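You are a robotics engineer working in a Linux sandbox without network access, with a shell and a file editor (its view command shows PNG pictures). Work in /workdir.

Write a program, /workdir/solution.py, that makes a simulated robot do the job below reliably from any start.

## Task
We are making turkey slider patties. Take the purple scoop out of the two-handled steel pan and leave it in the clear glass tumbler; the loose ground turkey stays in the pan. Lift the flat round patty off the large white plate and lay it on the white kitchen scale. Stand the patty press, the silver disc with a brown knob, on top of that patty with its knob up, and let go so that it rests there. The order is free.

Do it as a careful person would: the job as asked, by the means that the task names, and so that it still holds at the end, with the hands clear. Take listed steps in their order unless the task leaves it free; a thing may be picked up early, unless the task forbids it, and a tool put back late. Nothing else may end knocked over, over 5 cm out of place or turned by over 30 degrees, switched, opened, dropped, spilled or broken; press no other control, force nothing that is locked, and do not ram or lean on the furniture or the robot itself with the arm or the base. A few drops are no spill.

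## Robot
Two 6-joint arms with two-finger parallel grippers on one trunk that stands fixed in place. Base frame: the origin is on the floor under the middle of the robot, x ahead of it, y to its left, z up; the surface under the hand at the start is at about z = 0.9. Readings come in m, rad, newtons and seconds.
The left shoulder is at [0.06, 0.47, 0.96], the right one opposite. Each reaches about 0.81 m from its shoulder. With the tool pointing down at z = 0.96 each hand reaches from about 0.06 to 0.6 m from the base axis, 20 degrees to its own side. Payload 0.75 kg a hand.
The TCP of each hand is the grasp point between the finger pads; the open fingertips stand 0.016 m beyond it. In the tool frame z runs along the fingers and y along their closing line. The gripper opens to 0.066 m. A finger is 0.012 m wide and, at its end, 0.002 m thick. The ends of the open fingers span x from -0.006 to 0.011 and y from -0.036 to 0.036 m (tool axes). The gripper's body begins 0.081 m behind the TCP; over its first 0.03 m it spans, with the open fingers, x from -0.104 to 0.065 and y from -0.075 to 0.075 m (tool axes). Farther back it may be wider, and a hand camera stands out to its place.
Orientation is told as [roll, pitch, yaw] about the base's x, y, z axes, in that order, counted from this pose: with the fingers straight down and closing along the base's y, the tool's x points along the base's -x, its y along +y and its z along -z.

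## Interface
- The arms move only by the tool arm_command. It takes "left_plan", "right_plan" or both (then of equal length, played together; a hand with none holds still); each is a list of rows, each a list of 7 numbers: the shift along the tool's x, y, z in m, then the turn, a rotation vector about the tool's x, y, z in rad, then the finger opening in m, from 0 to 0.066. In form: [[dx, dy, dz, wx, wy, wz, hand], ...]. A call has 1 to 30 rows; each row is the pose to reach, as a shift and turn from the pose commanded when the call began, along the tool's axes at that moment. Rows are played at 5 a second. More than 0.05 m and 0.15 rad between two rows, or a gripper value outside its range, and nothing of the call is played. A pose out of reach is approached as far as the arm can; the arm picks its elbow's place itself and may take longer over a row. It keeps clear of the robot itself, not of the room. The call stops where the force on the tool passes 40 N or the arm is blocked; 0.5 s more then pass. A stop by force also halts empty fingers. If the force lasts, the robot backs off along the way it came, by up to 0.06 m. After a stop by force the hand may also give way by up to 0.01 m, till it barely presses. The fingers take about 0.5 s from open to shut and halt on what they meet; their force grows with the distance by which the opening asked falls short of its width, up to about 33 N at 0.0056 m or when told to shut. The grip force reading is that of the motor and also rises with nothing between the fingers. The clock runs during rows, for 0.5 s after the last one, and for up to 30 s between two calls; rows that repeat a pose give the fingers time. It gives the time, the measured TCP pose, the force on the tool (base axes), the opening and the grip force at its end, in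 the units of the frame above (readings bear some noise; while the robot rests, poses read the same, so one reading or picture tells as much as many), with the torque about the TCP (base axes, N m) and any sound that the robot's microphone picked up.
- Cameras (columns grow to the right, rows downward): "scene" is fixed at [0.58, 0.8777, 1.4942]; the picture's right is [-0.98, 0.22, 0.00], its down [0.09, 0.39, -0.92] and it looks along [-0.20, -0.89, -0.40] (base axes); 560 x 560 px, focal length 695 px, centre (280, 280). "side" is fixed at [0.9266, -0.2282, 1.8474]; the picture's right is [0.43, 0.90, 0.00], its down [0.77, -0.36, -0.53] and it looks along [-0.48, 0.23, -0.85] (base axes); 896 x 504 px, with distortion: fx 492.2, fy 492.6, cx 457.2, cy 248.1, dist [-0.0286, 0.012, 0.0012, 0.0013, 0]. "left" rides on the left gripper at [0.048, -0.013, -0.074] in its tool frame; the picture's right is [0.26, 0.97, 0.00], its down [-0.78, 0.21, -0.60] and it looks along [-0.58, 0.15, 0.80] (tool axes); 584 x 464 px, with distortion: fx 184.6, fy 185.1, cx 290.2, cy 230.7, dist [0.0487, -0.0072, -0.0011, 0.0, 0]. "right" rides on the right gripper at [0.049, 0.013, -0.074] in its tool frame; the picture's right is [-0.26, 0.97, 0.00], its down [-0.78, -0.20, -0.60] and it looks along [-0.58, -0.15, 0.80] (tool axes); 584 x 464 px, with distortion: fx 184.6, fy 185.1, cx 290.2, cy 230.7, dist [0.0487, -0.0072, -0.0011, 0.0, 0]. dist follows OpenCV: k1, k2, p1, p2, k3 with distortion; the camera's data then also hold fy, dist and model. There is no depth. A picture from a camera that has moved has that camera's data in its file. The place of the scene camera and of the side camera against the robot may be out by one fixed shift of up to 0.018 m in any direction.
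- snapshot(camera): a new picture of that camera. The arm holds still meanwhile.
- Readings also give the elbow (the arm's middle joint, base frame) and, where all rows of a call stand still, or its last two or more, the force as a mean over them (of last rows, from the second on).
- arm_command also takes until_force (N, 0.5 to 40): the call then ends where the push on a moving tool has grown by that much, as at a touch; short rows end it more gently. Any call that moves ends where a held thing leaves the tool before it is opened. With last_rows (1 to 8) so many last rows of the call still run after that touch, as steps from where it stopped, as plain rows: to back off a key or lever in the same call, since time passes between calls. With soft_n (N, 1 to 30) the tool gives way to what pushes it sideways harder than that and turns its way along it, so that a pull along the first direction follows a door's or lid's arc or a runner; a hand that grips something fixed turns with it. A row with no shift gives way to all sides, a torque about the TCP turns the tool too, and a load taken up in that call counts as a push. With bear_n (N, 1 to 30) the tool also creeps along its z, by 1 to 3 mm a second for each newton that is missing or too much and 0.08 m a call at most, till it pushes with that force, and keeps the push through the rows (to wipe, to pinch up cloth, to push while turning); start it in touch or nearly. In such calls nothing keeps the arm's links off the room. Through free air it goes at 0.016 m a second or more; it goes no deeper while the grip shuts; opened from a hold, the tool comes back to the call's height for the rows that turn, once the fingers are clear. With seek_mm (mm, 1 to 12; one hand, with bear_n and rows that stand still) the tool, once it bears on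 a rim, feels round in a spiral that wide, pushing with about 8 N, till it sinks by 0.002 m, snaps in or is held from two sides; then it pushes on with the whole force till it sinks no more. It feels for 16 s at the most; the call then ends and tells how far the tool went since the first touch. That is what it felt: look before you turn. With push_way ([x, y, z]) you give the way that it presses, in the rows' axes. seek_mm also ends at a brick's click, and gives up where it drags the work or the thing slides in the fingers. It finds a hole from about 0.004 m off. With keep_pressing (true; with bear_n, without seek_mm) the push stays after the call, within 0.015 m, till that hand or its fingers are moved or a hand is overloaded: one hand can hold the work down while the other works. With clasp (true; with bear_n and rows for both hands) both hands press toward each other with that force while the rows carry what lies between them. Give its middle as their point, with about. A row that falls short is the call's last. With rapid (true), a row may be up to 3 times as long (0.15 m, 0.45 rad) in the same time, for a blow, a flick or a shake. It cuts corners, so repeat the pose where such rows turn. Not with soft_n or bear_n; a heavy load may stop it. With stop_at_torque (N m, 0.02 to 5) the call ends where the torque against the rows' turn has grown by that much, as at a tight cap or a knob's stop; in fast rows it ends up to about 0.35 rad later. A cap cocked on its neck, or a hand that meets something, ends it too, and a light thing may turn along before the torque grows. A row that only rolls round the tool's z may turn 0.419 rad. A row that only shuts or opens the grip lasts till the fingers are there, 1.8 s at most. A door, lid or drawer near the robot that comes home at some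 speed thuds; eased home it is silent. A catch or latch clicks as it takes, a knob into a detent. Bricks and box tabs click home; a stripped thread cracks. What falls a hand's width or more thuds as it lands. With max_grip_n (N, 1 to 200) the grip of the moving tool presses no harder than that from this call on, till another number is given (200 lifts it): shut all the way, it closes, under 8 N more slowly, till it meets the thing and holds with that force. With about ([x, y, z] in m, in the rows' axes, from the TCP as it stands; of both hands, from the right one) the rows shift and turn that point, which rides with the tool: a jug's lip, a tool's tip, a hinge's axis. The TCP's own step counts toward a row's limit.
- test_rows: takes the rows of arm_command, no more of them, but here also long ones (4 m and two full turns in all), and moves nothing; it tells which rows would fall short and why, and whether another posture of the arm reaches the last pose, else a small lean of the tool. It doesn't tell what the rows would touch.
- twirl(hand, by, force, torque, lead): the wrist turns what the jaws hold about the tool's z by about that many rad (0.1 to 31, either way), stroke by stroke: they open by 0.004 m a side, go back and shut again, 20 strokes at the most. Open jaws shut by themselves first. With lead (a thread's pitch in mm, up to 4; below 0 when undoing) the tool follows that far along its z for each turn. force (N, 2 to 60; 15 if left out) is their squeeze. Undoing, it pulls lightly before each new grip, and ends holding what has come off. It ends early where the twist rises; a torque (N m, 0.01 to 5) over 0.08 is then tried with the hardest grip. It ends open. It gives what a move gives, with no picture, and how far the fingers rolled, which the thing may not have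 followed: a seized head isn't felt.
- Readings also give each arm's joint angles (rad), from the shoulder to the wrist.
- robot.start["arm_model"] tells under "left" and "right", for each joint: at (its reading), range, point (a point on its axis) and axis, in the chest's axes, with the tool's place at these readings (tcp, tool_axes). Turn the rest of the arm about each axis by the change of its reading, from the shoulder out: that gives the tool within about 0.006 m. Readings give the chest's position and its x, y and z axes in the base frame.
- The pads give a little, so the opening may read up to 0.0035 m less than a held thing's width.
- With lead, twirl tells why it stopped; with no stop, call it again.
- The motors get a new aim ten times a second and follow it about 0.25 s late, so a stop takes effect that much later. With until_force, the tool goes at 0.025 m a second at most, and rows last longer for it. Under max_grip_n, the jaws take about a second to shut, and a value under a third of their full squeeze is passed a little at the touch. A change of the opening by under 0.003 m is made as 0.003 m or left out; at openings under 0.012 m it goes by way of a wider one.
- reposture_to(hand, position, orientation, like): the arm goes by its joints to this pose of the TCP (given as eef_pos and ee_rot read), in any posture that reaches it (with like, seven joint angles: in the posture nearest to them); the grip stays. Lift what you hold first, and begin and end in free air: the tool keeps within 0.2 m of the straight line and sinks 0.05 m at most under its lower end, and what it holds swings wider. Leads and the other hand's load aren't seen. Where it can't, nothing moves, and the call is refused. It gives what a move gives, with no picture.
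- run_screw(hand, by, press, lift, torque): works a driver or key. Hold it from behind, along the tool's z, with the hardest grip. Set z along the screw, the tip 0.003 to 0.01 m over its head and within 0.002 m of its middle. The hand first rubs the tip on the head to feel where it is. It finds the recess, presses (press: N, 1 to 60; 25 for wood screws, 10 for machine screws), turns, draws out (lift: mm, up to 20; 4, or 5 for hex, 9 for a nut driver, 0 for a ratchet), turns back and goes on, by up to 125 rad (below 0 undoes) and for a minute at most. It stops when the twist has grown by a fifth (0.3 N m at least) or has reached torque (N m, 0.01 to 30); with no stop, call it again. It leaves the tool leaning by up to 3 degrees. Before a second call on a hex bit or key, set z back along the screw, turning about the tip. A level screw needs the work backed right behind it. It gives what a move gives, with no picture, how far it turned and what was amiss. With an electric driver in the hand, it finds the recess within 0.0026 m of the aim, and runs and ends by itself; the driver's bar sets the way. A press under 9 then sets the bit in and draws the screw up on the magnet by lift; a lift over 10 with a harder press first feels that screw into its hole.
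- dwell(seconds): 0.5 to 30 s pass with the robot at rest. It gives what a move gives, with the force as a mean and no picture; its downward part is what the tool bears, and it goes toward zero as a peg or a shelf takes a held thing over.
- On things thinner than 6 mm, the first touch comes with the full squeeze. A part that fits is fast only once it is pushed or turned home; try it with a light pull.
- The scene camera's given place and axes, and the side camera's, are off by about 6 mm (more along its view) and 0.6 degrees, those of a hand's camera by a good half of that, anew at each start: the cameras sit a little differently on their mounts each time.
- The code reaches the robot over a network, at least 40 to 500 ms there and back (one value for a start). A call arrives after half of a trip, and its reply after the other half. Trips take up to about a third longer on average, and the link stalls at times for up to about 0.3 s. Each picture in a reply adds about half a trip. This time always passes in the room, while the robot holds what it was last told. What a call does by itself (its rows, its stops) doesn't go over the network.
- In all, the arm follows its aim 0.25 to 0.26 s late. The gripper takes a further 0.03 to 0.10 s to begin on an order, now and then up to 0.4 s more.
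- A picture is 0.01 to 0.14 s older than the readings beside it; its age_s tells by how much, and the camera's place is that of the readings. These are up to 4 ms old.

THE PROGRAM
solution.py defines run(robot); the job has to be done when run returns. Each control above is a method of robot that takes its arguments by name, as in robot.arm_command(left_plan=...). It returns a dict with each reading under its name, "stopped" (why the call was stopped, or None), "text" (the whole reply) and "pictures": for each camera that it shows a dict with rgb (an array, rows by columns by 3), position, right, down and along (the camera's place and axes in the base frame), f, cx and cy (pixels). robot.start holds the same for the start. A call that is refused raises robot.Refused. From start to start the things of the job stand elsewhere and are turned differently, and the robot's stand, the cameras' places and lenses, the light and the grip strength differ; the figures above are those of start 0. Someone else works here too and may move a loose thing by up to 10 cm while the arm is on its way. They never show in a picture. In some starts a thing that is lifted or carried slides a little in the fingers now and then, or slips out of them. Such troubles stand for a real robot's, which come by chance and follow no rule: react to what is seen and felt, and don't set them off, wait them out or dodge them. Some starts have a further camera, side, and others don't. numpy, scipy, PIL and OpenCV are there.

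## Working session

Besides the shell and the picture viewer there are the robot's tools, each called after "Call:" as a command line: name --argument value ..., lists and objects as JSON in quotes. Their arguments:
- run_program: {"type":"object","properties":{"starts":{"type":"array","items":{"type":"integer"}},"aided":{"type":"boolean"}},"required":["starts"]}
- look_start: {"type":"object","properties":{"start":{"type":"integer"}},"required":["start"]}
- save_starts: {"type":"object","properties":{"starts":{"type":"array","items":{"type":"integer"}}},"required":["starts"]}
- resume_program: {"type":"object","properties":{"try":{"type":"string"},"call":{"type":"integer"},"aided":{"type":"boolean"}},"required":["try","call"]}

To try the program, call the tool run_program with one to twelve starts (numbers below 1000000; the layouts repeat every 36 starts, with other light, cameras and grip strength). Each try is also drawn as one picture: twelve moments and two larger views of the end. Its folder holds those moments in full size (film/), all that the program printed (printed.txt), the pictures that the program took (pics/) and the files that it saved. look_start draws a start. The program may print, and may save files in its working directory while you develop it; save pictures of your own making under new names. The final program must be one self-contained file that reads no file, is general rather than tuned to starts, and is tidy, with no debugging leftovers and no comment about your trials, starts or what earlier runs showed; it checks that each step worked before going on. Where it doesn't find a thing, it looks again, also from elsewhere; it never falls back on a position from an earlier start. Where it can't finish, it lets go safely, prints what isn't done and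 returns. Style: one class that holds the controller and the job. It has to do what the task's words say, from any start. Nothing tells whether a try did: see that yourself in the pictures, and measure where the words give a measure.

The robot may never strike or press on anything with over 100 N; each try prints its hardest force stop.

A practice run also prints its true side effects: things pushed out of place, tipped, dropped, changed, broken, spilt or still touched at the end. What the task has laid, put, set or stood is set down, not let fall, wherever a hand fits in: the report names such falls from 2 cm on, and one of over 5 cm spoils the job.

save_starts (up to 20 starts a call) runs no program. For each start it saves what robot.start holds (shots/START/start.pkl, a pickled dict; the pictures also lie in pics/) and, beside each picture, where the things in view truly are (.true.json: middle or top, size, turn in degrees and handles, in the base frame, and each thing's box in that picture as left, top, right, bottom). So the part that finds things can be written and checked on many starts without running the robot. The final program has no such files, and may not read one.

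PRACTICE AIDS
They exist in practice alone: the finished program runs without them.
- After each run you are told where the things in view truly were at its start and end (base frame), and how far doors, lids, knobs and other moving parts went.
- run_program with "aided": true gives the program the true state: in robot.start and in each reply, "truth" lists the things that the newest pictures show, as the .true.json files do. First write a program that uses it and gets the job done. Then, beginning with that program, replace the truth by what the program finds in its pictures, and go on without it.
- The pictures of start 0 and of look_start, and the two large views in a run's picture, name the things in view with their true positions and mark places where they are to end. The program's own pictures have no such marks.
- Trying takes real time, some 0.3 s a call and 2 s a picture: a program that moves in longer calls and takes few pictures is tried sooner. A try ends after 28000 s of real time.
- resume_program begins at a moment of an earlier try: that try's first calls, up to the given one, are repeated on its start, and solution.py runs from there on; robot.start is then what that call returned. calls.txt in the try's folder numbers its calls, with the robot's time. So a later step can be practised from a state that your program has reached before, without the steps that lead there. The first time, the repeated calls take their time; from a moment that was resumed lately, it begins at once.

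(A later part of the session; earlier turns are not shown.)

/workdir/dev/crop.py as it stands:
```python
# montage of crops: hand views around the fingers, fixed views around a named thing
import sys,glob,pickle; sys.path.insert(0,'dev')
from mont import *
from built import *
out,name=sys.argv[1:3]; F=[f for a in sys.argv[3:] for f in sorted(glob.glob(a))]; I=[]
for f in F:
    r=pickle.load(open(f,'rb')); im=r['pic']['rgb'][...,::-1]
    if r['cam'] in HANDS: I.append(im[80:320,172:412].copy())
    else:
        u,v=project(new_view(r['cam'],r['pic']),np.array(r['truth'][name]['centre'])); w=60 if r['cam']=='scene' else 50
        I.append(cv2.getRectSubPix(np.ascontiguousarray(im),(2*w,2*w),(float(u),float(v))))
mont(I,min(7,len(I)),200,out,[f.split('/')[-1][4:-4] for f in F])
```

View /workdir/pics/a.png

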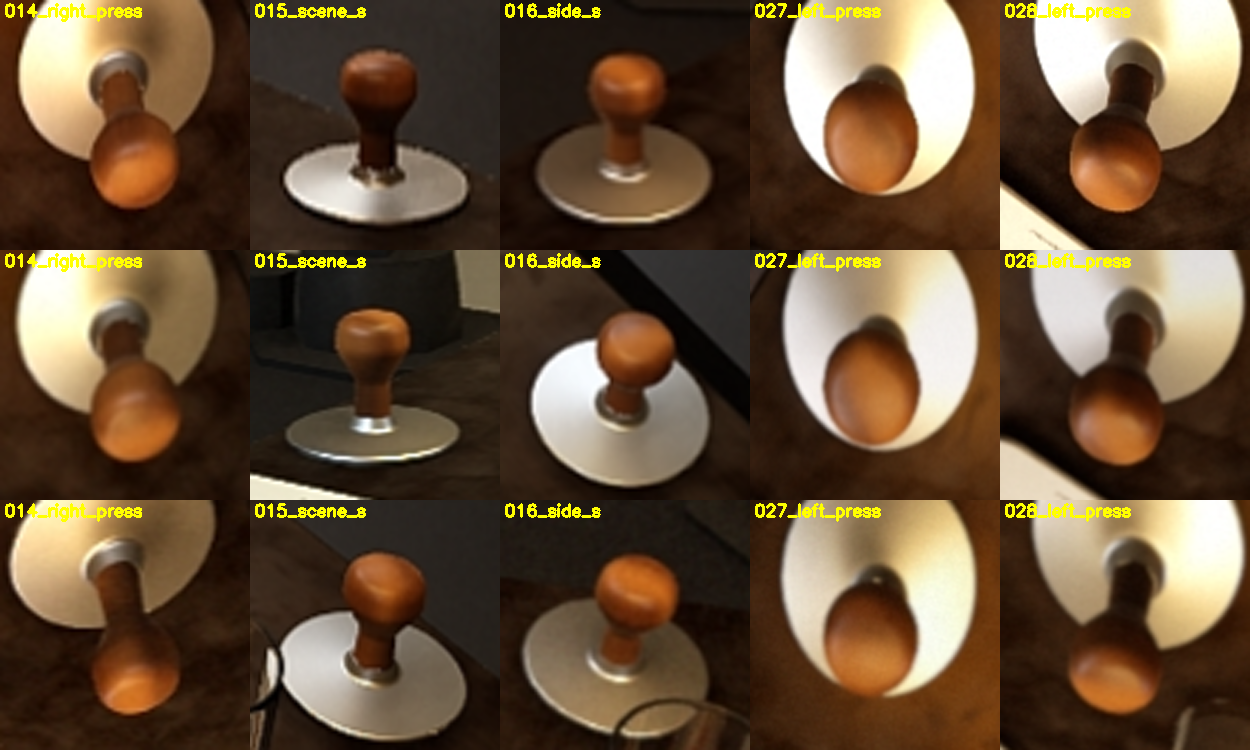

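```bash
cd /workdir; ls; ls src dev; cat build.sh; cat src/a_geometry.py
```

```text
build.sh
dev
pics
runs
shots
solution.py
src
start0
dev:
__pycache__
built.py
bundle.py
crop.py
crops.py
data.py
devjob.py
kin.py
last.sh
lastn.sh
layouts.py
lib.py
mont.py
pexp.py
queue.txt
replay.py
snaps.py
summ.py
t_ring.py
t_spot.py
tri.py
truepose.py

src:
a_geometry.py
b_vision.py
c_arms.py
d_calibration.py
#!/bin/bash
cd /workdir; cat src/[a-z]_*.py > dev/built.py
"""Turkey sliders: patty onto the scale, press onto the patty, scoop into the tumbler."""
from types import SimpleNamespace

import cv2
import numpy as np
from scipy.ndimage import map_coordinates
from scipy.optimize import least_squares
from scipy.spatial.transform import Rotation

UP = np.array([0.0, 0.0, 1.0])

# The arms (m, rad).
HANDS = ("left", "right")
SIGN = {"left": -1.0, "right": 1.0}
OTHER = {"left": "right", "right": "left"}
SHOULDER = {"left": np.array([0.06, 0.47, 0.96]), "right": np.array([0.06, -0.47, 0.96])}
UPPER_ARM, ELBOW_BEND, FOREARM, HAND_LENGTH = 0.30594, 0.1974, 0.3, 0.1997
JOINT_LOW = np.array([-2.9, -1.7, 0.48, -2.9, 0.25, -2.95])
JOINT_HIGH = np.array([2.9, 1.15, 2.95, 2.9, 2.1, 2.95])
TOOL_DOWN = np.diag([-1.0, 1.0, -1.0])
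TOOL_ON_WRIST = np.array([[0.0, 0.0, 1.0], [0.0, 1.0, 0.0], [-1.0, 0.0, 0.0]])
OPEN = 0.066
FINGERTIP = 0.016
# Corners of one finger in tool axes, with y counted outward from its pad.
FINGER = np.array([[0.010, 0, 0.016], [-0.002, 0, 0.016], [0.010, 0.003, 0.016], [-0.002, 0.003, 0.016],
                   [0.024, 0.005, -0.05], [0.024, 0.034, -0.05], [-0.02, 0.005, -0.062],
                   [-0.02, 0.034, -0.062], [0.019, 0.006, -0.085], [-0.02, 0.006, -0.085],
                   [0.019, 0.034, -0.085]])

# How far each joint rests from its aim after moving up and after moving down, and how much that may vary.
TRAIL = np.array([[-0.0035, 0.003, 0.0, -0.004, -0.005, -0.004], [0.0035, 0.038, 0.016, 0.004, 0.005, 0.004]])
TRAIL_SLACK = np.array([0.006, 0.04, 0.03, 0.012, 0.02, 0.008])

# The calibration: its parts, each with a first guess and that guess's spread.
FIXED = ("scene", "side")
ARM_ERRORS = [0.02, 0.012, 0.012, 0.05, 0.035, 0.035] + [0.003] * 3 + [0.005] * 3
CAMERA_ERRORS = [0.014] * 3 + [0.012] * 3
PARTS = {"left": (0.0, ARM_ERRORS), "right": (0.0, ARM_ERRORS), "scene": (0.0, CAMERA_ERRORS),
         "side": (0.0, CAMERA_ERRORS), "table": (0.9, [0.004]), "bloom": (0.0, [0.3]),
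         "plate": (0.0, [0.06, 0.06, 0.001]), "scale": (0.0, [0.06, 0.06, 0.3]),
         "play": (0.0, [0.002, 0.002, 0.002, 0.004, 0.004, 0.004])}
FIRST_STATE = np.concatenate([np.full(len(spread), guess) for guess, spread in PARTS.values()])
FIRST_SPREAD = np.concatenate([spread for _, spread in PARTS.values()])
SLOTS = {name: slice(end - len(PARTS[name][1]), end)
         for name, end in zip(PARTS, np.cumsum([len(spread) for _, spread in PARTS.values()]))}
EDGE_NOISE = 0.7

# The things (m); heights count from the table.
PLATE_RADIUS, PLATE_RIM, PLATE_WELL = 0.127, 0.0215, 0.006
SCALE_HALF, SCALE_CORNER, SCALE_TOP = (0.085, 0.11), 0.016, 0.018
PRESS_RADIUS, PRESS_HEIGHT, KNOB_RADIUS, KNOB_MIDDLE = 0.049, 0.075, 0.021, 0.060


def turn(vector):
    """Rotation matrix of a rotation vector."""
    return cv2.Rodrigues(np.asarray(vector, float))[0]


def turn_vector(matrix):
    return Rotation.from_matrix(matrix).as_rotvec()


def unit(vector):
    vector = np.asarray(vector, float)
    return vector / np.maximum(np.linalg.norm(vector, axis=-1, keepdims=True), 1e-12)


def frame(position=(0, 0, 0), axes=None):
    pose = np.eye(4)
    pose[:3, 3] = position
    if axes is not None:
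        pose[:3, :3] = axes
    return pose


def twist(six):
    """Pose of a shift followed by a rotation vector."""
    return frame(six[:3], turn(six[3:]))


def inverse(pose):
    return frame(-pose[:3, :3].T @ pose[:3, 3], pose[:3, :3].T)


def apply(pose, points):
    return np.asarray(points, float) @ pose[:3, :3].T + pose[:3, 3]


def shifted(pose, shift):
    return frame(pose[:3, 3] + shift, pose[:3, :3])


def between(first, second, part):
    swing = turn_vector(first[:3, :3].T @ second[:3, :3])
    return frame(first[:3, 3] + part * (second[:3, 3] - first[:3, 3]), first[:3, :3] @ turn(part * swing))


def distance(first, second):
    """Shift and angle between two poses."""
    return (np.linalg.norm(second[:3, 3] - first[:3, 3]),
            np.linalg.norm(turn_vector(first[:3, :3].T @ second[:3, :3])))


def flat(angle):
    return np.stack([np.cos(angle), np.sin(angle), np.zeros_like(angle, float)], -1)


def bearing(hand, point):
    return np.arctan2(point[1] - SHOULDER[hand][1], point[0] - SHOULDER[hand][0])


def tool_axes(heading, tilt=0.0, spin=0.0):
    """Fingers down, leaned by tilt toward heading, then spun about their own line."""
    return turn([0, 0, heading]) @ turn([0, -tilt, 0]) @ TOOL_DOWN @ turn([0, 0, spin])


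def forward(hand, q):
    """Tool pose at six joint angles."""
    sign = SIGN[hand]
    axes = turn([0, 0, sign * q[0]])
    point = SHOULDER[hand] + UPPER_ARM * (axes @ [np.sin(q[1] + ELBOW_BEND), 0, np.cos(q[1] + ELBOW_BEND)])
    axes = axes @ turn([0, q[1] + q[2] - np.pi / 2, 0])
    point = point + FOREARM * axes[:, 0]
    axes = axes @ turn([sign * q[3], 0, 0]) @ turn([0, q[4], 0]) @ turn([sign * q[5], 0, 0])
    return frame(point + HAND_LENGTH * axes[:, 0], axes @ TOOL_ON_WRIST)


def backward(hand, pose):
    """Joint angles for a tool pose, elbow up and wrist bent forward; None if out of reach."""
    wrist = pose[:3, 3] - HAND_LENGTH * pose[:3, 2] - SHOULDER[hand]
    heading, out = np.arctan2(wrist[1], wrist[0]), np.hypot(wrist[0], wrist[1])
    cosine = (wrist @ wrist - UPPER_ARM ** 2 - FOREARM ** 2) / (2 * UPPER_ARM * FOREARM)
    if abs(cosine) >= 1:
        return None
    elbow = np.arccos(cosine)
    upper = np.arctan2(out, wrist[2]) - np.arctan2(FOREARM * np.sin(elbow), UPPER_ARM + FOREARM * cosine)
    rest = (turn([0, 0, heading]) @ turn([0, upper + elbow - np.pi / 2, 0])).T @ pose[:3, :3] @ TOOL_ON_WRIST.T
    sign = SIGN[hand]
    return np.array([sign * heading, upper - ELBOW_BEND, elbow + ELBOW_BEND,
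                     sign * np.arctan2(rest[1, 0], -rest[2, 0]), np.arccos(np.clip(rest[0, 0], -1, 1)),
                     sign * np.arctan2(rest[0, 1], rest[0, 2])])


def pixels(view, local):
    """Pixels of points given in a camera's axes; NaN behind the camera."""
    depth = np.where(local[..., 2] > 0.002, local[..., 2], np.nan)
    x, y = local[..., 0] / depth, local[..., 1] / depth
    k1, k2, p1, p2, k3 = view.dist
    r = np.minimum(x * x + y * y, 4.5)
    gain = 1 + r * (k1 + r * (k2 + r * k3))
    return np.stack([view.K[0, 0] * (x * gain + 2 * p1 * x * y + p2 * (r + 2 * x * x)) + view.K[0, 2],
                     view.K[1, 1] * (y * gain + p1 * (r + 2 * y * y) + 2 * p2 * x * y) + view.K[1, 2]], -1)


def project(view, points, eye=None):
    eye = view.eye if eye is None else eye
    return pixels(view, (np.asarray(points, float) - eye[:3, 3]) @ eye[:3, :3])


def rays(view, uv):
    """Unit lines of sight through pixels, in base axes."""
    uv = np.asarray(uv, float)
    plain = cv2.undistortPointsIter(uv.reshape(-1, 1, 2), view.K, view.dist, None, None,
                                    (cv2.TERM_CRITERIA_COUNT, 20, 0)).reshape(uv.shape)
    return unit(np.concatenate([plain, np.ones(uv.shape[:-1] + (1,))], -1)) @ view.eye[:3, :3].T


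def on_level(view, uv, height):
    """Where the lines of sight through pixels meet a level plane."""
    lines = rays(view, uv)
    return view.eye[:3, 3] + lines * ((height - view.eye[2, 3]) / np.minimum(lines[..., 2:], -1e-3))


def sample(image, uv):
    """Image values at pixels; NaN outside the picture."""
    uv = np.nan_to_num(uv, nan=-9.0)
    return map_coordinates(image, [uv[..., 1], uv[..., 0]], order=1, cval=np.nan)


def circle(radius, height, count):
    """Points of a level circle and their outward normals."""
    normals = flat(np.linspace(0, 2 * np.pi, count, endpoint=False))
    return radius * normals + height * UP, normals


def rounded_rectangle(half, corner, height, count):
    along = np.linspace(-1, 1, count)
    points, normals = [], []
    for side in (-1, 1):
        points += [np.c_[np.full(count, side * half[0]), along * (half[1] - corner), np.full(count, height)],
                   np.c_[along * (half[0] - corner), np.full(count, side * half[1]), np.full(count, height)]]
        normals += [np.tile([side, 0.0, 0.0], (count, 1)), np.tile([0.0, side, 0.0], (count, 1))]
    return np.concatenate(points), np.concatenate(normals)


OUTLINES = {"plate": circle(PLATE_RADIUS, PLATE_RIM, 72),
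            "scale": rounded_rectangle(SCALE_HALF, SCALE_CORNER, SCALE_TOP - 0.0015, 18)}


def picture_normals(to_pixels, points, normals):
    """Pixels of a level outline and its unit outward normals in the picture."""
    uv = to_pixels(points)
    along = unit(to_pixels(points + 1e-4 * np.cross(UP, normals)) - uv)
    across = np.stack([along[..., 1], -along[..., 0]], -1)
    outward = to_pixels(points + 1e-4 * normals) - uv
    return uv, across * np.sign((across * outward).sum(-1, keepdims=True))


def bright_edges(image, uv, normals, reach):
    """Along each normal, the sharpest step from bright to dark within reach: its pixel and whether it is one."""
    steps = np.arange(-np.max(reach) - 3, np.max(reach) + 3.01, 0.5)
    values = sample(image, uv[:, None] + steps[None, :, None] * normals[:, None])
    inside, outside, steps = values[:, :-12], values[:, 12:], steps[6:-6]
    valid = (np.abs(steps) <= np.reshape(reach, (-1, 1))) & (outside < 0.6 * inside) & (inside > 0.12)
    slope = np.where(valid, np.nan_to_num(values[:, 5:-7] - values[:, 7:-5]), 0)
    best = slope.argmax(1)
    weight = np.maximum(slope - 0.5 * slope.max(1, keepdims=True), 0) * (np.abs(steps - steps[best][:, None]) <= 2)
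    offset = (weight * steps).sum(1) / np.maximum(weight.sum(1), 1e-9)
    return uv + offset[:, None] * normals, slope.max(1) > 0.02
```

```bash
cd /workdir; cat src/b_vision.py src/c_arms.py
```

```text
def new_view(name, picture):
    """A picture with its lens, its given place and how white each pixel is."""
    left, _, right = np.linalg.svd(np.array([picture["right"], picture["down"], picture["along"]]).T)
    given = frame(picture["position"], left @ right)
    rgb = cv2.GaussianBlur(np.asarray(picture["rgb"], np.float32) / 255, (0, 0), 0.7)
    lens = np.array([[picture["f"], 0, picture["cx"]], [0, picture.get("fy", picture["f"]), picture["cy"]], [0, 0, 1]])
    return SimpleNamespace(name=name, rgb=rgb, K=lens, dist=np.array(picture.get("dist", np.zeros(5)), float),
                           given=given, eye=given, white=rgb[..., 1:].mean(2) ** 1.6,
                           hidden=np.zeros(rgb.shape[:2], bool))


def cover(view, points, grow=0):
    """Mask of the convex hull of points."""
    mask = np.zeros(view.hidden.shape, np.uint8)
    uv = project(view, points)
    uv = uv[np.isfinite(uv[:, 0])]
    if len(uv) > 2:
        hull = cv2.convexHull(np.clip(uv, -3000, 3000).round().astype(np.int32))
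        cv2.fillConvexPoly(mask, hull, 1)
        if grow:
            cv2.polylines(mask, [hull], True, 1, 2 * grow)
    return mask > 0


def level_grid(middle, half, cell, height):
    xs, ys = (np.arange(m - h, m + h, cell) for m, h in zip(middle[:2], half))
    return np.stack(np.broadcast_arrays(xs[:, None], ys[None, :], height), -1)


def spot_white(view, name, table, avoid=None):
    """Best match of the plate or the scale in a picture: its score and its x, y and turn."""
    cell = 0.005
    grid = level_grid((0.45, -0.15), (0.4, 0.75), cell, table + 0.02)
    white = np.nan_to_num(np.clip(sample(np.where(view.hidden, np.nan, view.white), project(view, grid)) / 0.45, 0, 1) - 0.5)
    patch = level_grid((0, 0), (0.1751, 0.1751), cell, 0.0)
    best = (-1.0, None)
    for angle in [0.0] if name == "plate" else np.arange(-np.pi / 2, np.pi / 2, np.pi / 24):
        if name == "plate":
            out = np.linalg.norm(patch, axis=-1) - PLATE_RADIUS
        else:
            out = (np.abs((patch @ turn([0, 0, angle]))[..., :2]) - SCALE_HALF).max(-1)
        inner, outer = (out < -0.004) & (out > -0.06), (out > 0.006) & (out < 0.03)
        score = cv2.filter2D(white, -1, inner / inner.sum() - outer / outer.sum(), borderType=cv2.BORDER_CONSTANT)
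        if avoid is not None:
            score[np.linalg.norm(grid[..., :2] - avoid, axis=-1) < 0.17] = -1
        at = np.unravel_index(score.argmax(), score.shape)
        if score[at] > best[0]:
            best = (score[at], np.r_[grid[at][:2], angle])
    return best


def trace_white(view, points, normals, reach):
    """Follow a white outline in a picture: which points were found, where, across what, and their share."""
    shift = np.zeros(6)
    for width in np.maximum(reach * np.array([1, 0.6, 0.3, 0.15, 0.1]), 2.5):
        uv, across = picture_normals(lambda p: project(view, p, view.eye @ twist(shift)), points, normals)
        seen = np.flatnonzero(np.isfinite(sample(view.white, uv)))
        if len(seen) < 20:
            return None
        edges, found = bright_edges(view.white, uv[seen], across[seen], width)
        index, edges, across = seen[found], edges[found], across[seen][found]

        def misses(six):
            off = np.nan_to_num(((project(view, points[index], view.eye @ twist(six)) - edges) * across).sum(1))
            return np.r_[off, six[:3] / (0.0005 * reach), six[3:] / (0.001 * reach)]

        fit = least_squares(misses, shift, loss="cauchy", f_scale=max(width / 6, 0.5), x_scale=0.01, max_nfev=12)
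        shift = fit.x
    good = np.abs(fit.fun[:-6]) < 1.0
    return SimpleNamespace(index=index[good], edges=edges[good], across=across[good], share=good.sum() / len(seen))


def patty_outline(view, guess, reach=0.06):
    """Outline of the meat-coloured patch nearest to a point, on that point's level; None if there is none."""
    cell = 0.0005 if reach < 0.1 else 0.002
    grid = level_grid(guess, (reach, reach), cell, guess[2])
    meat = sample(np.where(view.hidden, np.nan, view.rgb[..., 0] - view.rgb[..., 2]), project(view, grid))
    if np.isfinite(meat).mean() < 0.2:
        return None
    around = np.nanpercentile(meat, 30)
    peak = np.percentile(np.nan_to_num(cv2.blur(np.nan_to_num(meat), (int(0.03 / cell),) * 2)), 99.9)
    if peak - around < 0.12:
        return None
    disc = cv2.getStructuringElement(cv2.MORPH_ELLIPSE, (int(0.006 / cell) | 1,) * 2)
    mask = cv2.morphologyEx((np.nan_to_num(meat) > (peak + around) / 2).astype(np.uint8), cv2.MORPH_OPEN, disc)
    outlines = [grid[c[:, 0, 1], c[:, 0, 0]] for c in cv2.findContours(mask, cv2.RETR_EXTERNAL, cv2.CHAIN_APPROX_NONE)[0]
                if 0.0018 < cv2.contourArea(c) * cell ** 2 < 0.006]
    return min(outlines, key=lambda outline: np.linalg.norm(outline.mean(0) - guess), default=None)


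class Trouble(Exception):
    """A step did not come off."""


class Job:
    """The controller of both arms, what it knows of the table, and the job."""

    def __init__(self, robot):
        self.robot = robot
        self.reading, self.joints = {}, {}
        self.note(robot.start)
        self.aim = dict(self.joints)
        self.opening = {hand: OPEN for hand in HANDS}
        self.trail = {hand: TRAIL.copy() for hand in HANDS}
        self.mount = {hand: inverse(self.reading[hand]) @ new_view(hand, robot.start["pictures"][hand]).given
                      for hand in HANDS}
        self.fixed = [name for name in FIXED if name in robot.start["pictures"]]
        self.state, self.spread = FIRST_STATE.copy(), np.diag(FIRST_SPREAD ** 2)
        self.things = {}

    # Moving.

    def note(self, reply):
        self.reply = reply
        for hand in HANDS:
            axes = Rotation.from_euler("xyz", reply[hand + "_ee_rot"]).as_matrix() @ TOOL_DOWN
            self.reading[hand] = frame(reply[hand + "_eef_pos"], axes)
            read = np.array(reply[hand + "_joint angles"])[[0, 1, 3, 4, 5, 6]]
            finer = backward(hand, self.reading[hand])
            self.joints[hand] = finer if finer is not None and np.abs(finer - read).max() < 0.01 else read

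    def offsets(self, hand):
        return self.state[SLOTS[hand]][:6]

    def posture(self, hand):
        return self.joints[hand] + self.offsets(hand)

    def pose(self, hand):
        return forward(hand, self.posture(hand))

    def gap(self, hand):
        return self.reply[hand + "_finger_gap"]

    def solve(self, hand, pose):
        """Joint angles for a pose, if it lies well within the arm's range."""
        q = backward(hand, pose)
        if q is None:
            return None
        read = q - self.offsets(hand)
        return q if (read > JOINT_LOW).all() and (read < JOINT_HIGH).all() else None

    def reset_aim(self, hand):
        """Make the robot's commanded pose known again by setting it outright."""
        q = np.clip(self.joints[hand] - self.trail[hand].mean(0), JOINT_LOW, JOINT_HIGH)
        pose = forward(hand, q)
        self.note(self.robot.reposture_to(
            hand=hand, position=pose[:3, 3].tolist(), like=np.insert(q, 2, 0.0).tolist(),
            orientation=Rotation.from_matrix(pose[:3, :3] @ TOOL_DOWN).as_euler("xyz").tolist()))
        self.aim[hand] = q

    def play(self, hand, aims, **options):
        """Send joint aims as rows, thirty to a call."""
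        steps = []
        for before, aim in zip([self.aim[hand], *aims], aims):
            shift, angle = distance(forward(hand, before), forward(hand, aim))
            count = int(max(shift / 0.045, angle / 0.14)) + 1
            steps += [before + (aim - before) * (i + 1) / count for i in range(count)]
        for first in range(0, len(steps), 30):
            origin = inverse(forward(hand, self.aim[hand]))
            moves = [origin @ forward(hand, aim) for aim in steps[first:first + 30]]
            rows = [[*move[:3, 3].tolist(), *turn_vector(move[:3, :3]).tolist(), self.opening[hand]] for move in moves]
            self.note(self.robot.arm_command(**{hand + "_plan": rows}, **options))
            self.aim[hand] = steps[first:first + 30][-1]
            if self.reply["stopped"]:
                self.aim[hand] = self.joints[hand] - self.trail[hand].mean(0)
                raise Trouble(f"the {hand} arm stopped: {self.reply['stopped']}")

    def follow(self, hand, postures, free=True):
        """Go through postures, leading each joint by as much as it trails; a free move updates that lead."""
        at, aim, aims = self.joints[hand], self.aim[hand], []
        way = np.zeros(6)
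        for q in postures:
            wanted = q - self.offsets(hand)
            moving = np.abs(wanted - at) > 0.0008
            way = np.where(moving, np.sign(wanted - at), way)
            aim = np.where(moving, wanted - np.where(way > 0, *self.trail[hand]), aim)
            at = np.where(moving, wanted, at)
            aims.append(aim)
        self.play(hand, aims + [aim])
        if free:
            seen = np.clip(self.joints[hand] - aim, TRAIL - TRAIL_SLACK, TRAIL + TRAIL_SLACK)
            self.trail[hand] += 0.7 * np.array([way > 0, way < 0]) * (seen - self.trail[hand])

    def line(self, hand, start, goal, step=0.02):
        """Postures along a straight line of the tool; None if a part of it is out of reach."""
        shift, angle = distance(start, goal)
        count = int(max(shift / step, angle / (5 * step))) + 1
        postures = [self.solve(hand, between(start, goal, (i + 1) / count)) for i in range(count)]
        return None if any(q is None for q in postures) else postures

    def glide(self, hand, goal, step=0.02, free=True):
        postures = self.line(hand, self.pose(hand), goal, step)
        if postures is None:
            raise Trouble(f"a straight move is out of the {hand} arm's reach")
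        self.follow(hand, postures, free)

    def settle(self, hand, goal, tolerance=0.0015, step=0.01):
        for _ in range(5):
            shift, angle = distance(self.pose(hand), goal)
            if shift < tolerance and angle < 10 * tolerance:
                return
            self.glide(hand, goal, step)

    def swing(self, hand, first, second, step=0.03):
        """Postures along a straight line of the joints."""
        shift = distance(forward(hand, first), forward(hand, second))[0]
        count = int(max(shift / step, np.abs(second - first).max() / (3.5 * step))) + 1
        return [first + (second - first) * (i + 1) / count for i in range(count)]

    def grip(self, hand, opening, force=200):
        self.opening[hand] = opening
        self.play(hand, [self.aim[hand]] * 3, max_grip_n=force)
```

```bash
cd /workdir; cat src/d_calibration.py dev/devjob.py dev/data.py dev/t_ring.py; cat solution.py
```

```text
    # Looking. Every picture that shows the plate or the scale refines where the arms and cameras truly are.

    @property
    def table(self):
        return self.state[SLOTS["table"]][0]

    def landmark(self, name, state=None):
        state = self.state if state is None else state
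        x, y, angle = state[SLOTS[name]]
        return frame([x, y, state[SLOTS["table"]][0]], turn([0, 0, angle]))

    def camera(self, view, state):
        errors = state[SLOTS[view.name]]
        if view.name in FIXED:
            return view.given @ twist(errors)
        return forward(view.name, view.q + errors[:6] + state[SLOTS["play"]]) @ view.on_tool @ twist(errors[6:])

    def forget(self, name, guess):
        slot = SLOTS[name]
        self.spread[slot, :] = self.spread[:, slot] = 0
        self.state[slot], self.spread[slot, slot] = guess, np.diag(FIRST_SPREAD[slot] ** 2)

    def look(self, name):
        view = new_view(name, self.robot.snapshot(camera=name)["pictures"][name])
        return self.take_in(view)

    def take_in(self, view):
        self.forget("play", 0.0)
        if view.name in HANDS:
            view.q = self.joints[view.name]
            view.on_tool = inverse(forward(view.name, view.q)) @ view.given
        view.eye = self.camera(view, self.state)
        if view.name in HANDS:
            tool = view.eye @ inverse(self.mount[view.name] @ twist(self.state[SLOTS[view.name]][6:]))
            for side in (-1, 1):
                view.hidden |= cover(view, apply(tool, (FINGER + [0, self.gap(view.name) / 2, 0]) * [1, side, 1]), 8)
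        view.white[view.hidden] = np.nan
        view.found = [name for name in sorted(OUTLINES, key=self.doubt) if self.register(view, name)]
        return view

    def doubt(self, name):
        return np.sqrt(np.trace(self.spread[SLOTS[name], SLOTS[name]][:2, :2]))

    def slopes(self, function, state):
        value = function(state)
        return value, np.stack([function(state + step) - value for step in 1e-6 * np.eye(len(state))], -1) * 1e6

    def register(self, view, name):
        """Refine the calibration by one landmark's outline; take the landmark up anew if it has moved."""
        points, normals = OUTLINES[name]
        for fresh in (False, True) if name in self.things else (True,):
            kept = self.state.copy(), self.spread.copy()
            if fresh:
                other = [self.landmark(n)[:2, 3] for n in OUTLINES if n != name and n in self.things]
                score, guess = spot_white(view, name, self.table, *other)
                if score < 0.62:
                    return False
                self.forget(name, guess)
            pose = self.landmark(name)
            middle, slope = self.slopes(lambda s: project(view, self.landmark(name, s)[:3, 3], self.camera(view, s)), self.state)
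            if not np.isfinite(middle).all():
                return False
            reach = np.clip(3 * np.sqrt(np.trace(slope @ self.spread @ slope.T)), 5, 16 if fresh else 30)
            trace = trace_white(view, apply(pose, points), normals @ pose[:3, :3].T, reach)
            if trace is None and not fresh:
                return False
            if trace is not None and trace.share > (0.65 if fresh else 0.5) and self.update(view, name, trace):
                self.things[name] = True
                return True
            self.state, self.spread = kept
        return False

    def update(self, view, name, trace):
        """One step of an iterated Kalman filter; refused if the outline is too far from where it was expected."""
        points = OUTLINES[name][0][trace.index]

        def misses(state):
            uv = project(view, apply(self.landmark(name, state), points), self.camera(view, state))
            return ((uv - trace.edges) * trace.across).sum(1) + state[SLOTS["bloom"]][0]

        state = self.state
        for _ in range(3):
            miss, slope = self.slopes(misses, state)
            weight = np.linalg.inv(slope @ self.spread @ slope.T + np.eye(len(miss)) * EDGE_NOISE ** 2)
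            surprise = slope @ (state - self.state) - miss
            gain = self.spread @ slope.T @ weight
            state = self.state + gain @ surprise
        self.debug = (surprise @ weight @ surprise, len(miss), np.std(misses(state)))
        if not surprise @ weight @ surprise < 30 + 0.3 * len(miss):
            return False
        self.state, self.spread = state, self.spread - gain @ slope @ self.spread
        self.spread = (self.spread + self.spread.T) / 2
        view.eye = self.camera(view, state)
        return True
import sys,pickle,time; sys.path.insert(0,'/workdir/dev')
from built import *
import built
np.set_printoptions(precision=4,suppress=True,linewidth=220)
class Counted:
    def __init__(s,r): s.r=r; s.calls=0; s.start=r.start; s.Refused=r.Refused
    def __getattr__(s,n):
        f=getattr(s.r,n)
        def g(**k): s.calls+=1; return f(**k)
        return g
class Dev(Job):
    def __init__(s,robot,resume=None,quiet=True):
        if quiet: sys.stdout=open('log.txt','w',buffering=1)
        pickle.dump(robot.start,open('start.pkl','wb')); s.truth={}; s.n=0; s.tag=''
        robot=Counted(robot)
        if resume:
            s.__dict__.update(pickle.load(open('/workdir/runs/'+resume,'rb'))); s.robot=robot
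        else: super().__init__(robot)
    def mark(s,name,**more):
        s.more=more; print('MARK',name,s.robot.calls)
        pickle.dump({k:v for k,v in s.__dict__.items() if k!='robot'},open(f'mark_{name}.pkl','wb'))
    def note(s,r):
        super().note(r); s.tr(r)
    def tr(s,r):
        for t in r.get('truth',[]): s.truth[t['name']]=t
    def look(s,name,tag=None):
        r=s.robot.snapshot(camera=name); s.tr(r); d=r['pictures'][name]; s.debug=None
        v=s.take_in(new_view(name,d)); tag=tag or s.tag
        pickle.dump(dict(cam=name,pic=d,tag=tag,read={k:x for k,x in s.reply.items() if k not in('pictures','text','truth')},truth=dict(s.truth),eye=v.eye,hidden=np.packbits(v.hidden),state=s.state.copy(),things=dict(s.things)),open(f'snap{s.n:03d}_{name}_{tag}.pkl','wb'))
        print(f'  look {s.n} {name} {tag} {v.found} {np.round(s.debug or 0,2)} play {np.round(np.degrees(s.state[SLOTS["play"]]),2)}'); s.n+=1
        return v
    def show(s,h,tag,goal=None):
        p=s.pose(h); e='' if goal is None else f'err {np.round((p[:3,3]-goal[:3,3])*1e3,1)} {np.round(np.degrees(turn_vector(p[:3,:3]@goal[:3,:3].T)),1)}'
        print(f"{tag:9s} t={s.reply['time_s']} {p[:3,3]} {e} lag {np.round((s.joints[h]-s.aim[h])*1e3).astype(int)} gap {s.gap(h)} gf {s.reply[h+'_grip_force']} F {s.reply[h+'_force']} q {np.round(s.joints[h],2)}")
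    def jump(s,h,goal):
        q=s.solve(h,goal); assert q is not None,(goal,backward(h,goal)); s.follow(h,s.swing(h,s.posture(h),q))
    def viewpose(s,h,target,away,dh,tilt,spin):
        axes=tool_axes(bearing(h,target)+dh,tilt,spin)
        return frame(target-away*axes@unit([-0.1,0,1])-axes@s.mount[h][:3,3],axes)
    def survey(s,h,target,away=0.33):
        for dh,tilt,spin in [(0,0.3,0),(0.9,0.55,0.6),(-0.9,0.55,-0.6),(0,0.1,1.5),(0,0.75,0),(0,0.3,-1.5),(0,0.5,2.7)]:
            for more in (0,0.15,0.3,0.45):
                g=s.viewpose(h,target,away,dh,tilt+more,spin)
                if s.solve(h,g) is not None and g[2,3]>1.08:
                    s.jump(h,g); s.show(h,'cal',g); s.look(h,'cal'); break
import sys,glob,pickle; sys.path.insert(0,'/workdir/dev')
from built import *
from mont import mont
np.set_printoptions(precision=4,suppress=True,linewidth=200)
def load(f):
    r=pickle.load(open(f,'rb')); v=new_view(r['cam'],r['pic']); v.eye=r['eye']; v.hidden=np.unpackbits(r['hidden'])[:v.hidden.size].reshape(v.hidden.shape)>0
    v.white[v.hidden]=np.nan; v.tag=r['tag']; v.r=r; v.file=f; st=r['state']; v.table=st[SLOTS['table']][0]
    x,y,a=st[SLOTS['scale']]; T=r['truth']
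    if 'kitchen scale' in T:
        v.tomine=frame([x,y,v.table],turn([0,0,a]))@inverse(frame([*T['kitchen scale']['centre'][:2],0.9],turn([0,0,np.radians(T['kitchen scale']['yaw'])])))
    return v
def mine(v,n): return apply(v.tomine,v.r['truth'][n]['centre'])
def bgr(v): return np.ascontiguousarray(v.r['pic']['rgb'][...,::-1])
def cropat(v,p,size,im=None):
    uv=project(v,p); w=int(size*v.K[0,0]/np.linalg.norm(p-v.eye[:3,3]))
    return cv2.getRectSubPix(bgr(v) if im is None else im,(2*w,2*w),tuple(map(float,uv)))
from data import *
def edge_field(view,grid):
    if not hasattr(view,'shade'): view.shade=np.where(view.hidden,np.nan,np.log(view.rgb.mean(2)+0.04))
    top=sample(view.shade,project(view,grid)); gx,gy=np.gradient(top); g=np.nan_to_num(gx+1j*gy); ok=np.isfinite(gx+gy)
    if ok.sum()<200: return np.zeros_like(g),ok
    blur=lambda a:cv2.GaussianBlur(a,(0,0),1.0); e=blur(np.abs(g)**2); f=g*g
    return (blur(f.real)+1j*blur(f.imag))/(e+2*np.median(e[ok])+1e-9),ok
def ring(view,mid,half,cell,z,r,width=0.002):
    grid=level_grid(mid,half,cell,z); f,ok=edge_field(view,grid)
    n=int((r+2*width)/cell)+1; a=np.arange(-n,n+1)*cell; w=a[:,None]+1j*a[None,:]
    k=np.exp(-0.5*((abs(w)-r)/width)**2); k=k/k.sum()*np.exp(2j*np.angle(w))
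    return cv2.filter2D(f.real.copy(),-1,k.real.copy(),borderType=0)+cv2.filter2D(f.imag.copy(),-1,k.imag.copy(),borderType=0),grid
if __name__=='__main__':
  for R in sorted(glob.glob('runs/023*'))[:3]:
    V=[load(f) for f in sorted(glob.glob(R+'/snap*'))]
    for n,zs,rs in [('tumbler',np.arange(0.086,0.0961,0.002),np.arange(0.035,0.0411,0.001)),('patty press',np.arange(0,0.0101,0.002),np.arange(0.046,0.0511,0.001)),('steel mixing pan',np.arange(0.11,0.131,0.004),np.arange(0.145,0.171,0.002))]:
        p=mine(V[-1],n); best=[]
        for z in zs:
            for r in rs:
                S=0
                for v in V[8::2]: s,g=ring(v,p,(r+0.02,r+0.02),0.001 if r<0.1 else 0.002,V[-1].table+z,r,0.001); S=S+s
                k=np.unravel_index(S.argmax(),S.shape); best.append((S[k]/len(V[8::2]),z,r,*(1e3*(g[k]-p)[:2])))
        print(R,n,np.array(sorted(best)[::-1][:3]).tolist().__repr__()[:0],np.round(sorted(best)[::-1][:2],3).tolist())
import sys; sys.path.insert(0,'/workdir/dev')
from devjob import *
def run(robot):
    j=Dev(robot); h='right'
    for a in HANDS: j.reset_aim(a)
    park=lambda h:j.jump(h,frame([0.27,-SIGN[h]*0.55,1.2],tool_axes(-SIGN[h]*0.3,0.2)))
    park('left')
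    j.jump(h,frame([0.27,-0.3,1.24],tool_axes(0.1,0.3))); j.look(h,'first')
    mid=(j.landmark('plate')[:3,3]+j.landmark('scale')[:3,3])/2
    j.survey(h,mid)
    def mine(n): return apply(j.landmark('scale')@inverse(frame([*j.truth['kitchen scale']['centre'][:2],0.9])),j.truth[n]['centre'])
    def close(h,n,tag,away,opts):
        for dh,tilt,spin in opts:
            for more in (0,0.15,0.3,0.45,0.6):
                g=j.viewpose(h,mine(n),away,dh,tilt+more,spin)
                if j.solve(h,g) is not None and g[2,3]>(1.1 if tag=='scoop' else 1.04):
                    j.jump(h,shifted(j.pose(h),[0,0,0.02])) if 0 else 0
                    j.jump(h,g); j.look(h,tag); break
    close(h,'purple portion scoop','scoop',0.33,[(0,0.6,0),(0.6,0.7,0),(-0.6,0.7,0)])
    s=mine('purple portion scoop'); top=s+0.082*np.array([-0.416,-0.416,0.809]); ax=tool_axes(np.pi/4,1.0)
    for back in (0.11,0.05):
        g=frame(top-back*ax[:,2],ax)
        if j.solve(h,g) is not None: j.jump(h,g); j.look(h,'handle')
    j.jump(h,frame([0.4,-0.2,1.22],tool_axes(0.6,0.5)))
    close(h,'tumbler','tum',0.33,[(0,0.6,0)])
    close(h,'patty press','press',0.33,[(0,0.6,0)])
    park(h)
    for c in j.fixed: j.look(c,'s')
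    h='left'; j.survey(h,j.landmark('scale')[:3,3]+[0.02,0.1,0],0.36)
    close(h,'tumbler','tum',0.26,[(0,0.3,0),(0.7,0.6,0),(-0.7,0.6,0)])
    close(h,'patty press','press',0.22,[(0,0.2,0),(0,0.7,0)])
    park(h)
```

```bash
cd /workdir; cat dev/mont.py dev/pexp.py dev/last.sh dev/lastn.sh; ls runs/023_start12; cat shots/12/pics/000_scene.true.json | head -120
```

```text
import sys,cv2,numpy as np
def mont(files,cols,w,out,labels=None):
    ims=[]
    for i,f in enumerate(files):
        im=cv2.imread(f) if isinstance(f,str) else f
        h=int(im.shape[0]*w/im.shape[1])
        im=cv2.resize(im,(w,h),interpolation=cv2.INTER_AREA if w<im.shape[1] else cv2.INTER_CUBIC)
        if labels: cv2.putText(im,str(labels[i]),(4,16),0,0.55,(0,255,255),2)
        ims.append(im)
    H=max(i.shape[0] for i in ims)
    rows=(len(ims)+cols-1)//cols
    M=np.zeros((rows*H,cols*w,3),np.uint8)
    for i,im in enumerate(ims): M[i//cols*H:i//cols*H+im.shape[0],i%cols*w:i%cols*w+w]=im
    cv2.imwrite(out,M)
if __name__=='__main__':
    mont(sys.argv[4:],int(sys.argv[2]),int(sys.argv[3]),sys.argv[1],[f.split('/')[-1][:-4] for f in sys.argv[4:]])
from devjob import *
class P:
    def __init__(s,robot,mark='008_start0/mark_hover.pkl'):
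        s.j=j=Dev(robot,mark); s.h='right'; s.c=j.more['c']; s.ax=j.more['ax']
        s.low=frame(s.c*[1,1,0]+[0,0,j.table+0.0055+0.016],s.ax)
    def tr(s,f,*a):
        for k in range(4):
            try: return f(*a)
            except Trouble as e: print('   !',str(e)[22:75]); s.j.reset_aim(s.h)
    def z(s,z,step=0.004,free=False): s.tr(s.j.glide,s.h,shifted(s.low,[0,0,z]),step,free)
    def grip(s,op,f=6): s.tr(s.j.grip,s.h,op,f)
    def wait(s,n=25): s.tr(lambda:s.j.play(s.h,[s.j.aim[s.h]]*n))
    def see(s,tag,scene=True):
        j=s.j; j.note(j.robot.dwell(seconds=0.7)); j.look(s.h,tag)
        if scene: j.look('scene',tag)
        t=j.truth['turkey patty']; print(f"{tag:8s} tip {1e3*(j.pose(s.h)[2,3]-0.016-j.table):.1f} gap {j.gap(s.h)} gf {j.reply[s.h+'_grip_force']} Fz {j.reply[s.h+'_force'][2]}",t['centre'],[c[2] for c in t['corners']],t['top_z'])
    def toscale(s,z):
        j=s.j; t=apply(j.landmark('scale'),[0,0.018,0.018+0.016]); s.low=frame(t,turn([0,0,bearing(s.h,t)-bearing(s.h,s.c)])@s.ax); s.z(z,0.02,True)
    def lift(s):
        s.see('shut',False); s.z(0.006,0.002); s.see('z6',False); s.z(0.014,0.003); s.see('z14',False); s.z(0.04); s.see('z40'); s.wait(); s.see('wait')
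    def trial(s,tilt,op,fwd=0.0,up=0.0,turnby=0.0):
        j=s.j; h=s.h; v=j.look(h,'pre'); o=patty_outline(v,s.c); 
        m=cv2.moments(o[:,:2].astype(np.float32)*1000); cen=np.array([m['m10'],m['m01'],0])/m['m00']/1000
        ax=turn([0,0,turnby])@s.ax; y=ax[:,1]; f=-ax[:,0]; l=o@y; cen=cen+y*((l.max()+l.min())/2-cen@y); print('cen',cen,s.c,'w',l.max()-l.min())
        s.ax=ax@turn([0,-tilt,0]); depth=0.016*np.cos(tilt)+0.011*np.sin(tilt); zt=(depth-0.009-0.0025*np.sin(tilt))/np.cos(tilt); off=zt*np.sin(tilt)-0.0025*np.cos(tilt)
        assert s.ax[:,2]@f>=-1e-6
        s.low=frame(cen+f*(fwd-off)+[0,0,j.table+0.0058+up+depth],s.ax)
        g=shifted(s.low,[0,0,0.026]); j.glide(h,g,0.01); j.settle(h,g,0.001); s.z(0); s.grip(op,12); s.see('shut',False); s.z(0.012,0.003); s.z(0.045); s.see('up')
        t=apply(j.landmark('scale'),[0,0.018,0.018+depth]); s.low=frame(t,turn([0,0,bearing(h,t)-bearing(h,s.c)])@s.ax); s.z(0.033,0.02,True); s.wait(); s.see('over')
        s.z(0.003); s.grip(OPEN); s.z(0.04); s.see('off',False)
cd /workdir; R=$(ls -d runs/* | tail -1); grep -v look $R/log.txt | cut -c1-200; python3 dev/crop.py pics/a.png "${1:-turkey patty}" "$R/snap*right*" "$R/snap*left*" "$R/snap*scene*"
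cd /workdir; A=(); for R in $(ls -d runs/* | tail -$1); do echo $R; grep -v look $R/log.txt | cut -c1-170; A+=("$R/snap*right*" "$R/snap*scene*"); done; python3 dev/crop.py pics/a.png "turkey patty" "${A[@]}"
calls.txt
film
film.png
log.txt
pics
printed.txt
snap000_right_first.pkl
snap001_right_cal.pkl
snap002_right_cal.pkl
snap003_right_cal.pkl
snap004_right_cal.pkl
snap005_right_cal.pkl
snap006_right_cal.pkl
snap007_right_cal.pkl
snap008_right_scoop.pkl
snap009_right_scoop.pkl
snap010_right_scoop.pkl
snap011_right_handle.pkl
snap012_right_handle.pkl
snap013_right_tum.pkl
snap014_right_press.pkl
snap015_scene_s.pkl
snap016_side_s.pkl
snap017_left_cal.pkl
snap018_left_cal.pkl
snap019_left_cal.pkl
snap020_left_cal.pkl
snap021_left_cal.pkl
snap022_left_cal.pkl
snap023_left_cal.pkl
snap024_left_tum.pkl
snap025_left_tum.pkl
snap026_left_tum.pkl
snap027_left_press.pkl
snap028_left_press.pkl
solution.py
start.pkl
{"time_s": 0.0, "things": [{"name": "purple portion scoop", "centre": [0.654, -0.123, 0.984], "size": [0.164, 0.049, 0.026], "yaw": 45.0, "tilt": 54, "foot_top_z": [0.909, 1.059], "box": [392, 307, 440, 361]}, {"name": "tumbler", "centre": [0.461, 0.122, 0.946], "size": [0.08, 0.078, 0.092], "yaw": -101.0, "tilt": 0, "foot_top_z": [0.9, 0.992], "box": [334, 279, 391, 355]}, {"name": "turkey patty", "centre": [0.45, -0.38, 0.915], "corners": [[0.482, -0.37, 0.909], [0.442, -0.346, 0.916], [0.416, -0.384, 0.916], [0.459, -0.41, 0.909]], "top_z": 0.924, "box": [56, 473, 142, 526]}, {"name": "kitchen scale pan", "top": [0.37, -0.112, 0.918], "size": [0.146, 0.14], "yaw": 0.0}, {"name": "patty press", "centre": [0.298, 0.102, 0.937], "size": [0.098, 0.098, 0.075], "yaw": 6.0, "tilt": 0, "foot_top_z": [0.9, 0.975], "box": [227, 284, 291, 342]}, {"name": "kitchen scale", "centre":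 [0.37, -0.13, 0.909], "size": [0.17, 0.22, 0.018], "yaw": 0.0, "tilt": 0, "foot_top_z": [0.9, 0.918], "box": [93, 344, 303, 433]}, {"name": "kitchen scale tare button", "centre": [0.425, -0.216, 0.919], "handles": [[0.425, -0.216, 0.921]], "moves": "slides", "axis": [0.0, 0.0, -1.0], "now": -0.0, "shut_open": [0.0, 0.002], "box": [186, 411, 203, 420]}, {"name": "white patty plate", "centre": [0.45, -0.38, 0.912], "size": [0.254, 0.254, 0.023], "yaw": -90.0, "tilt": 0, "foot_top_z": [0.9, 0.923], "box": [0, 424, 246, 560]}]}
```

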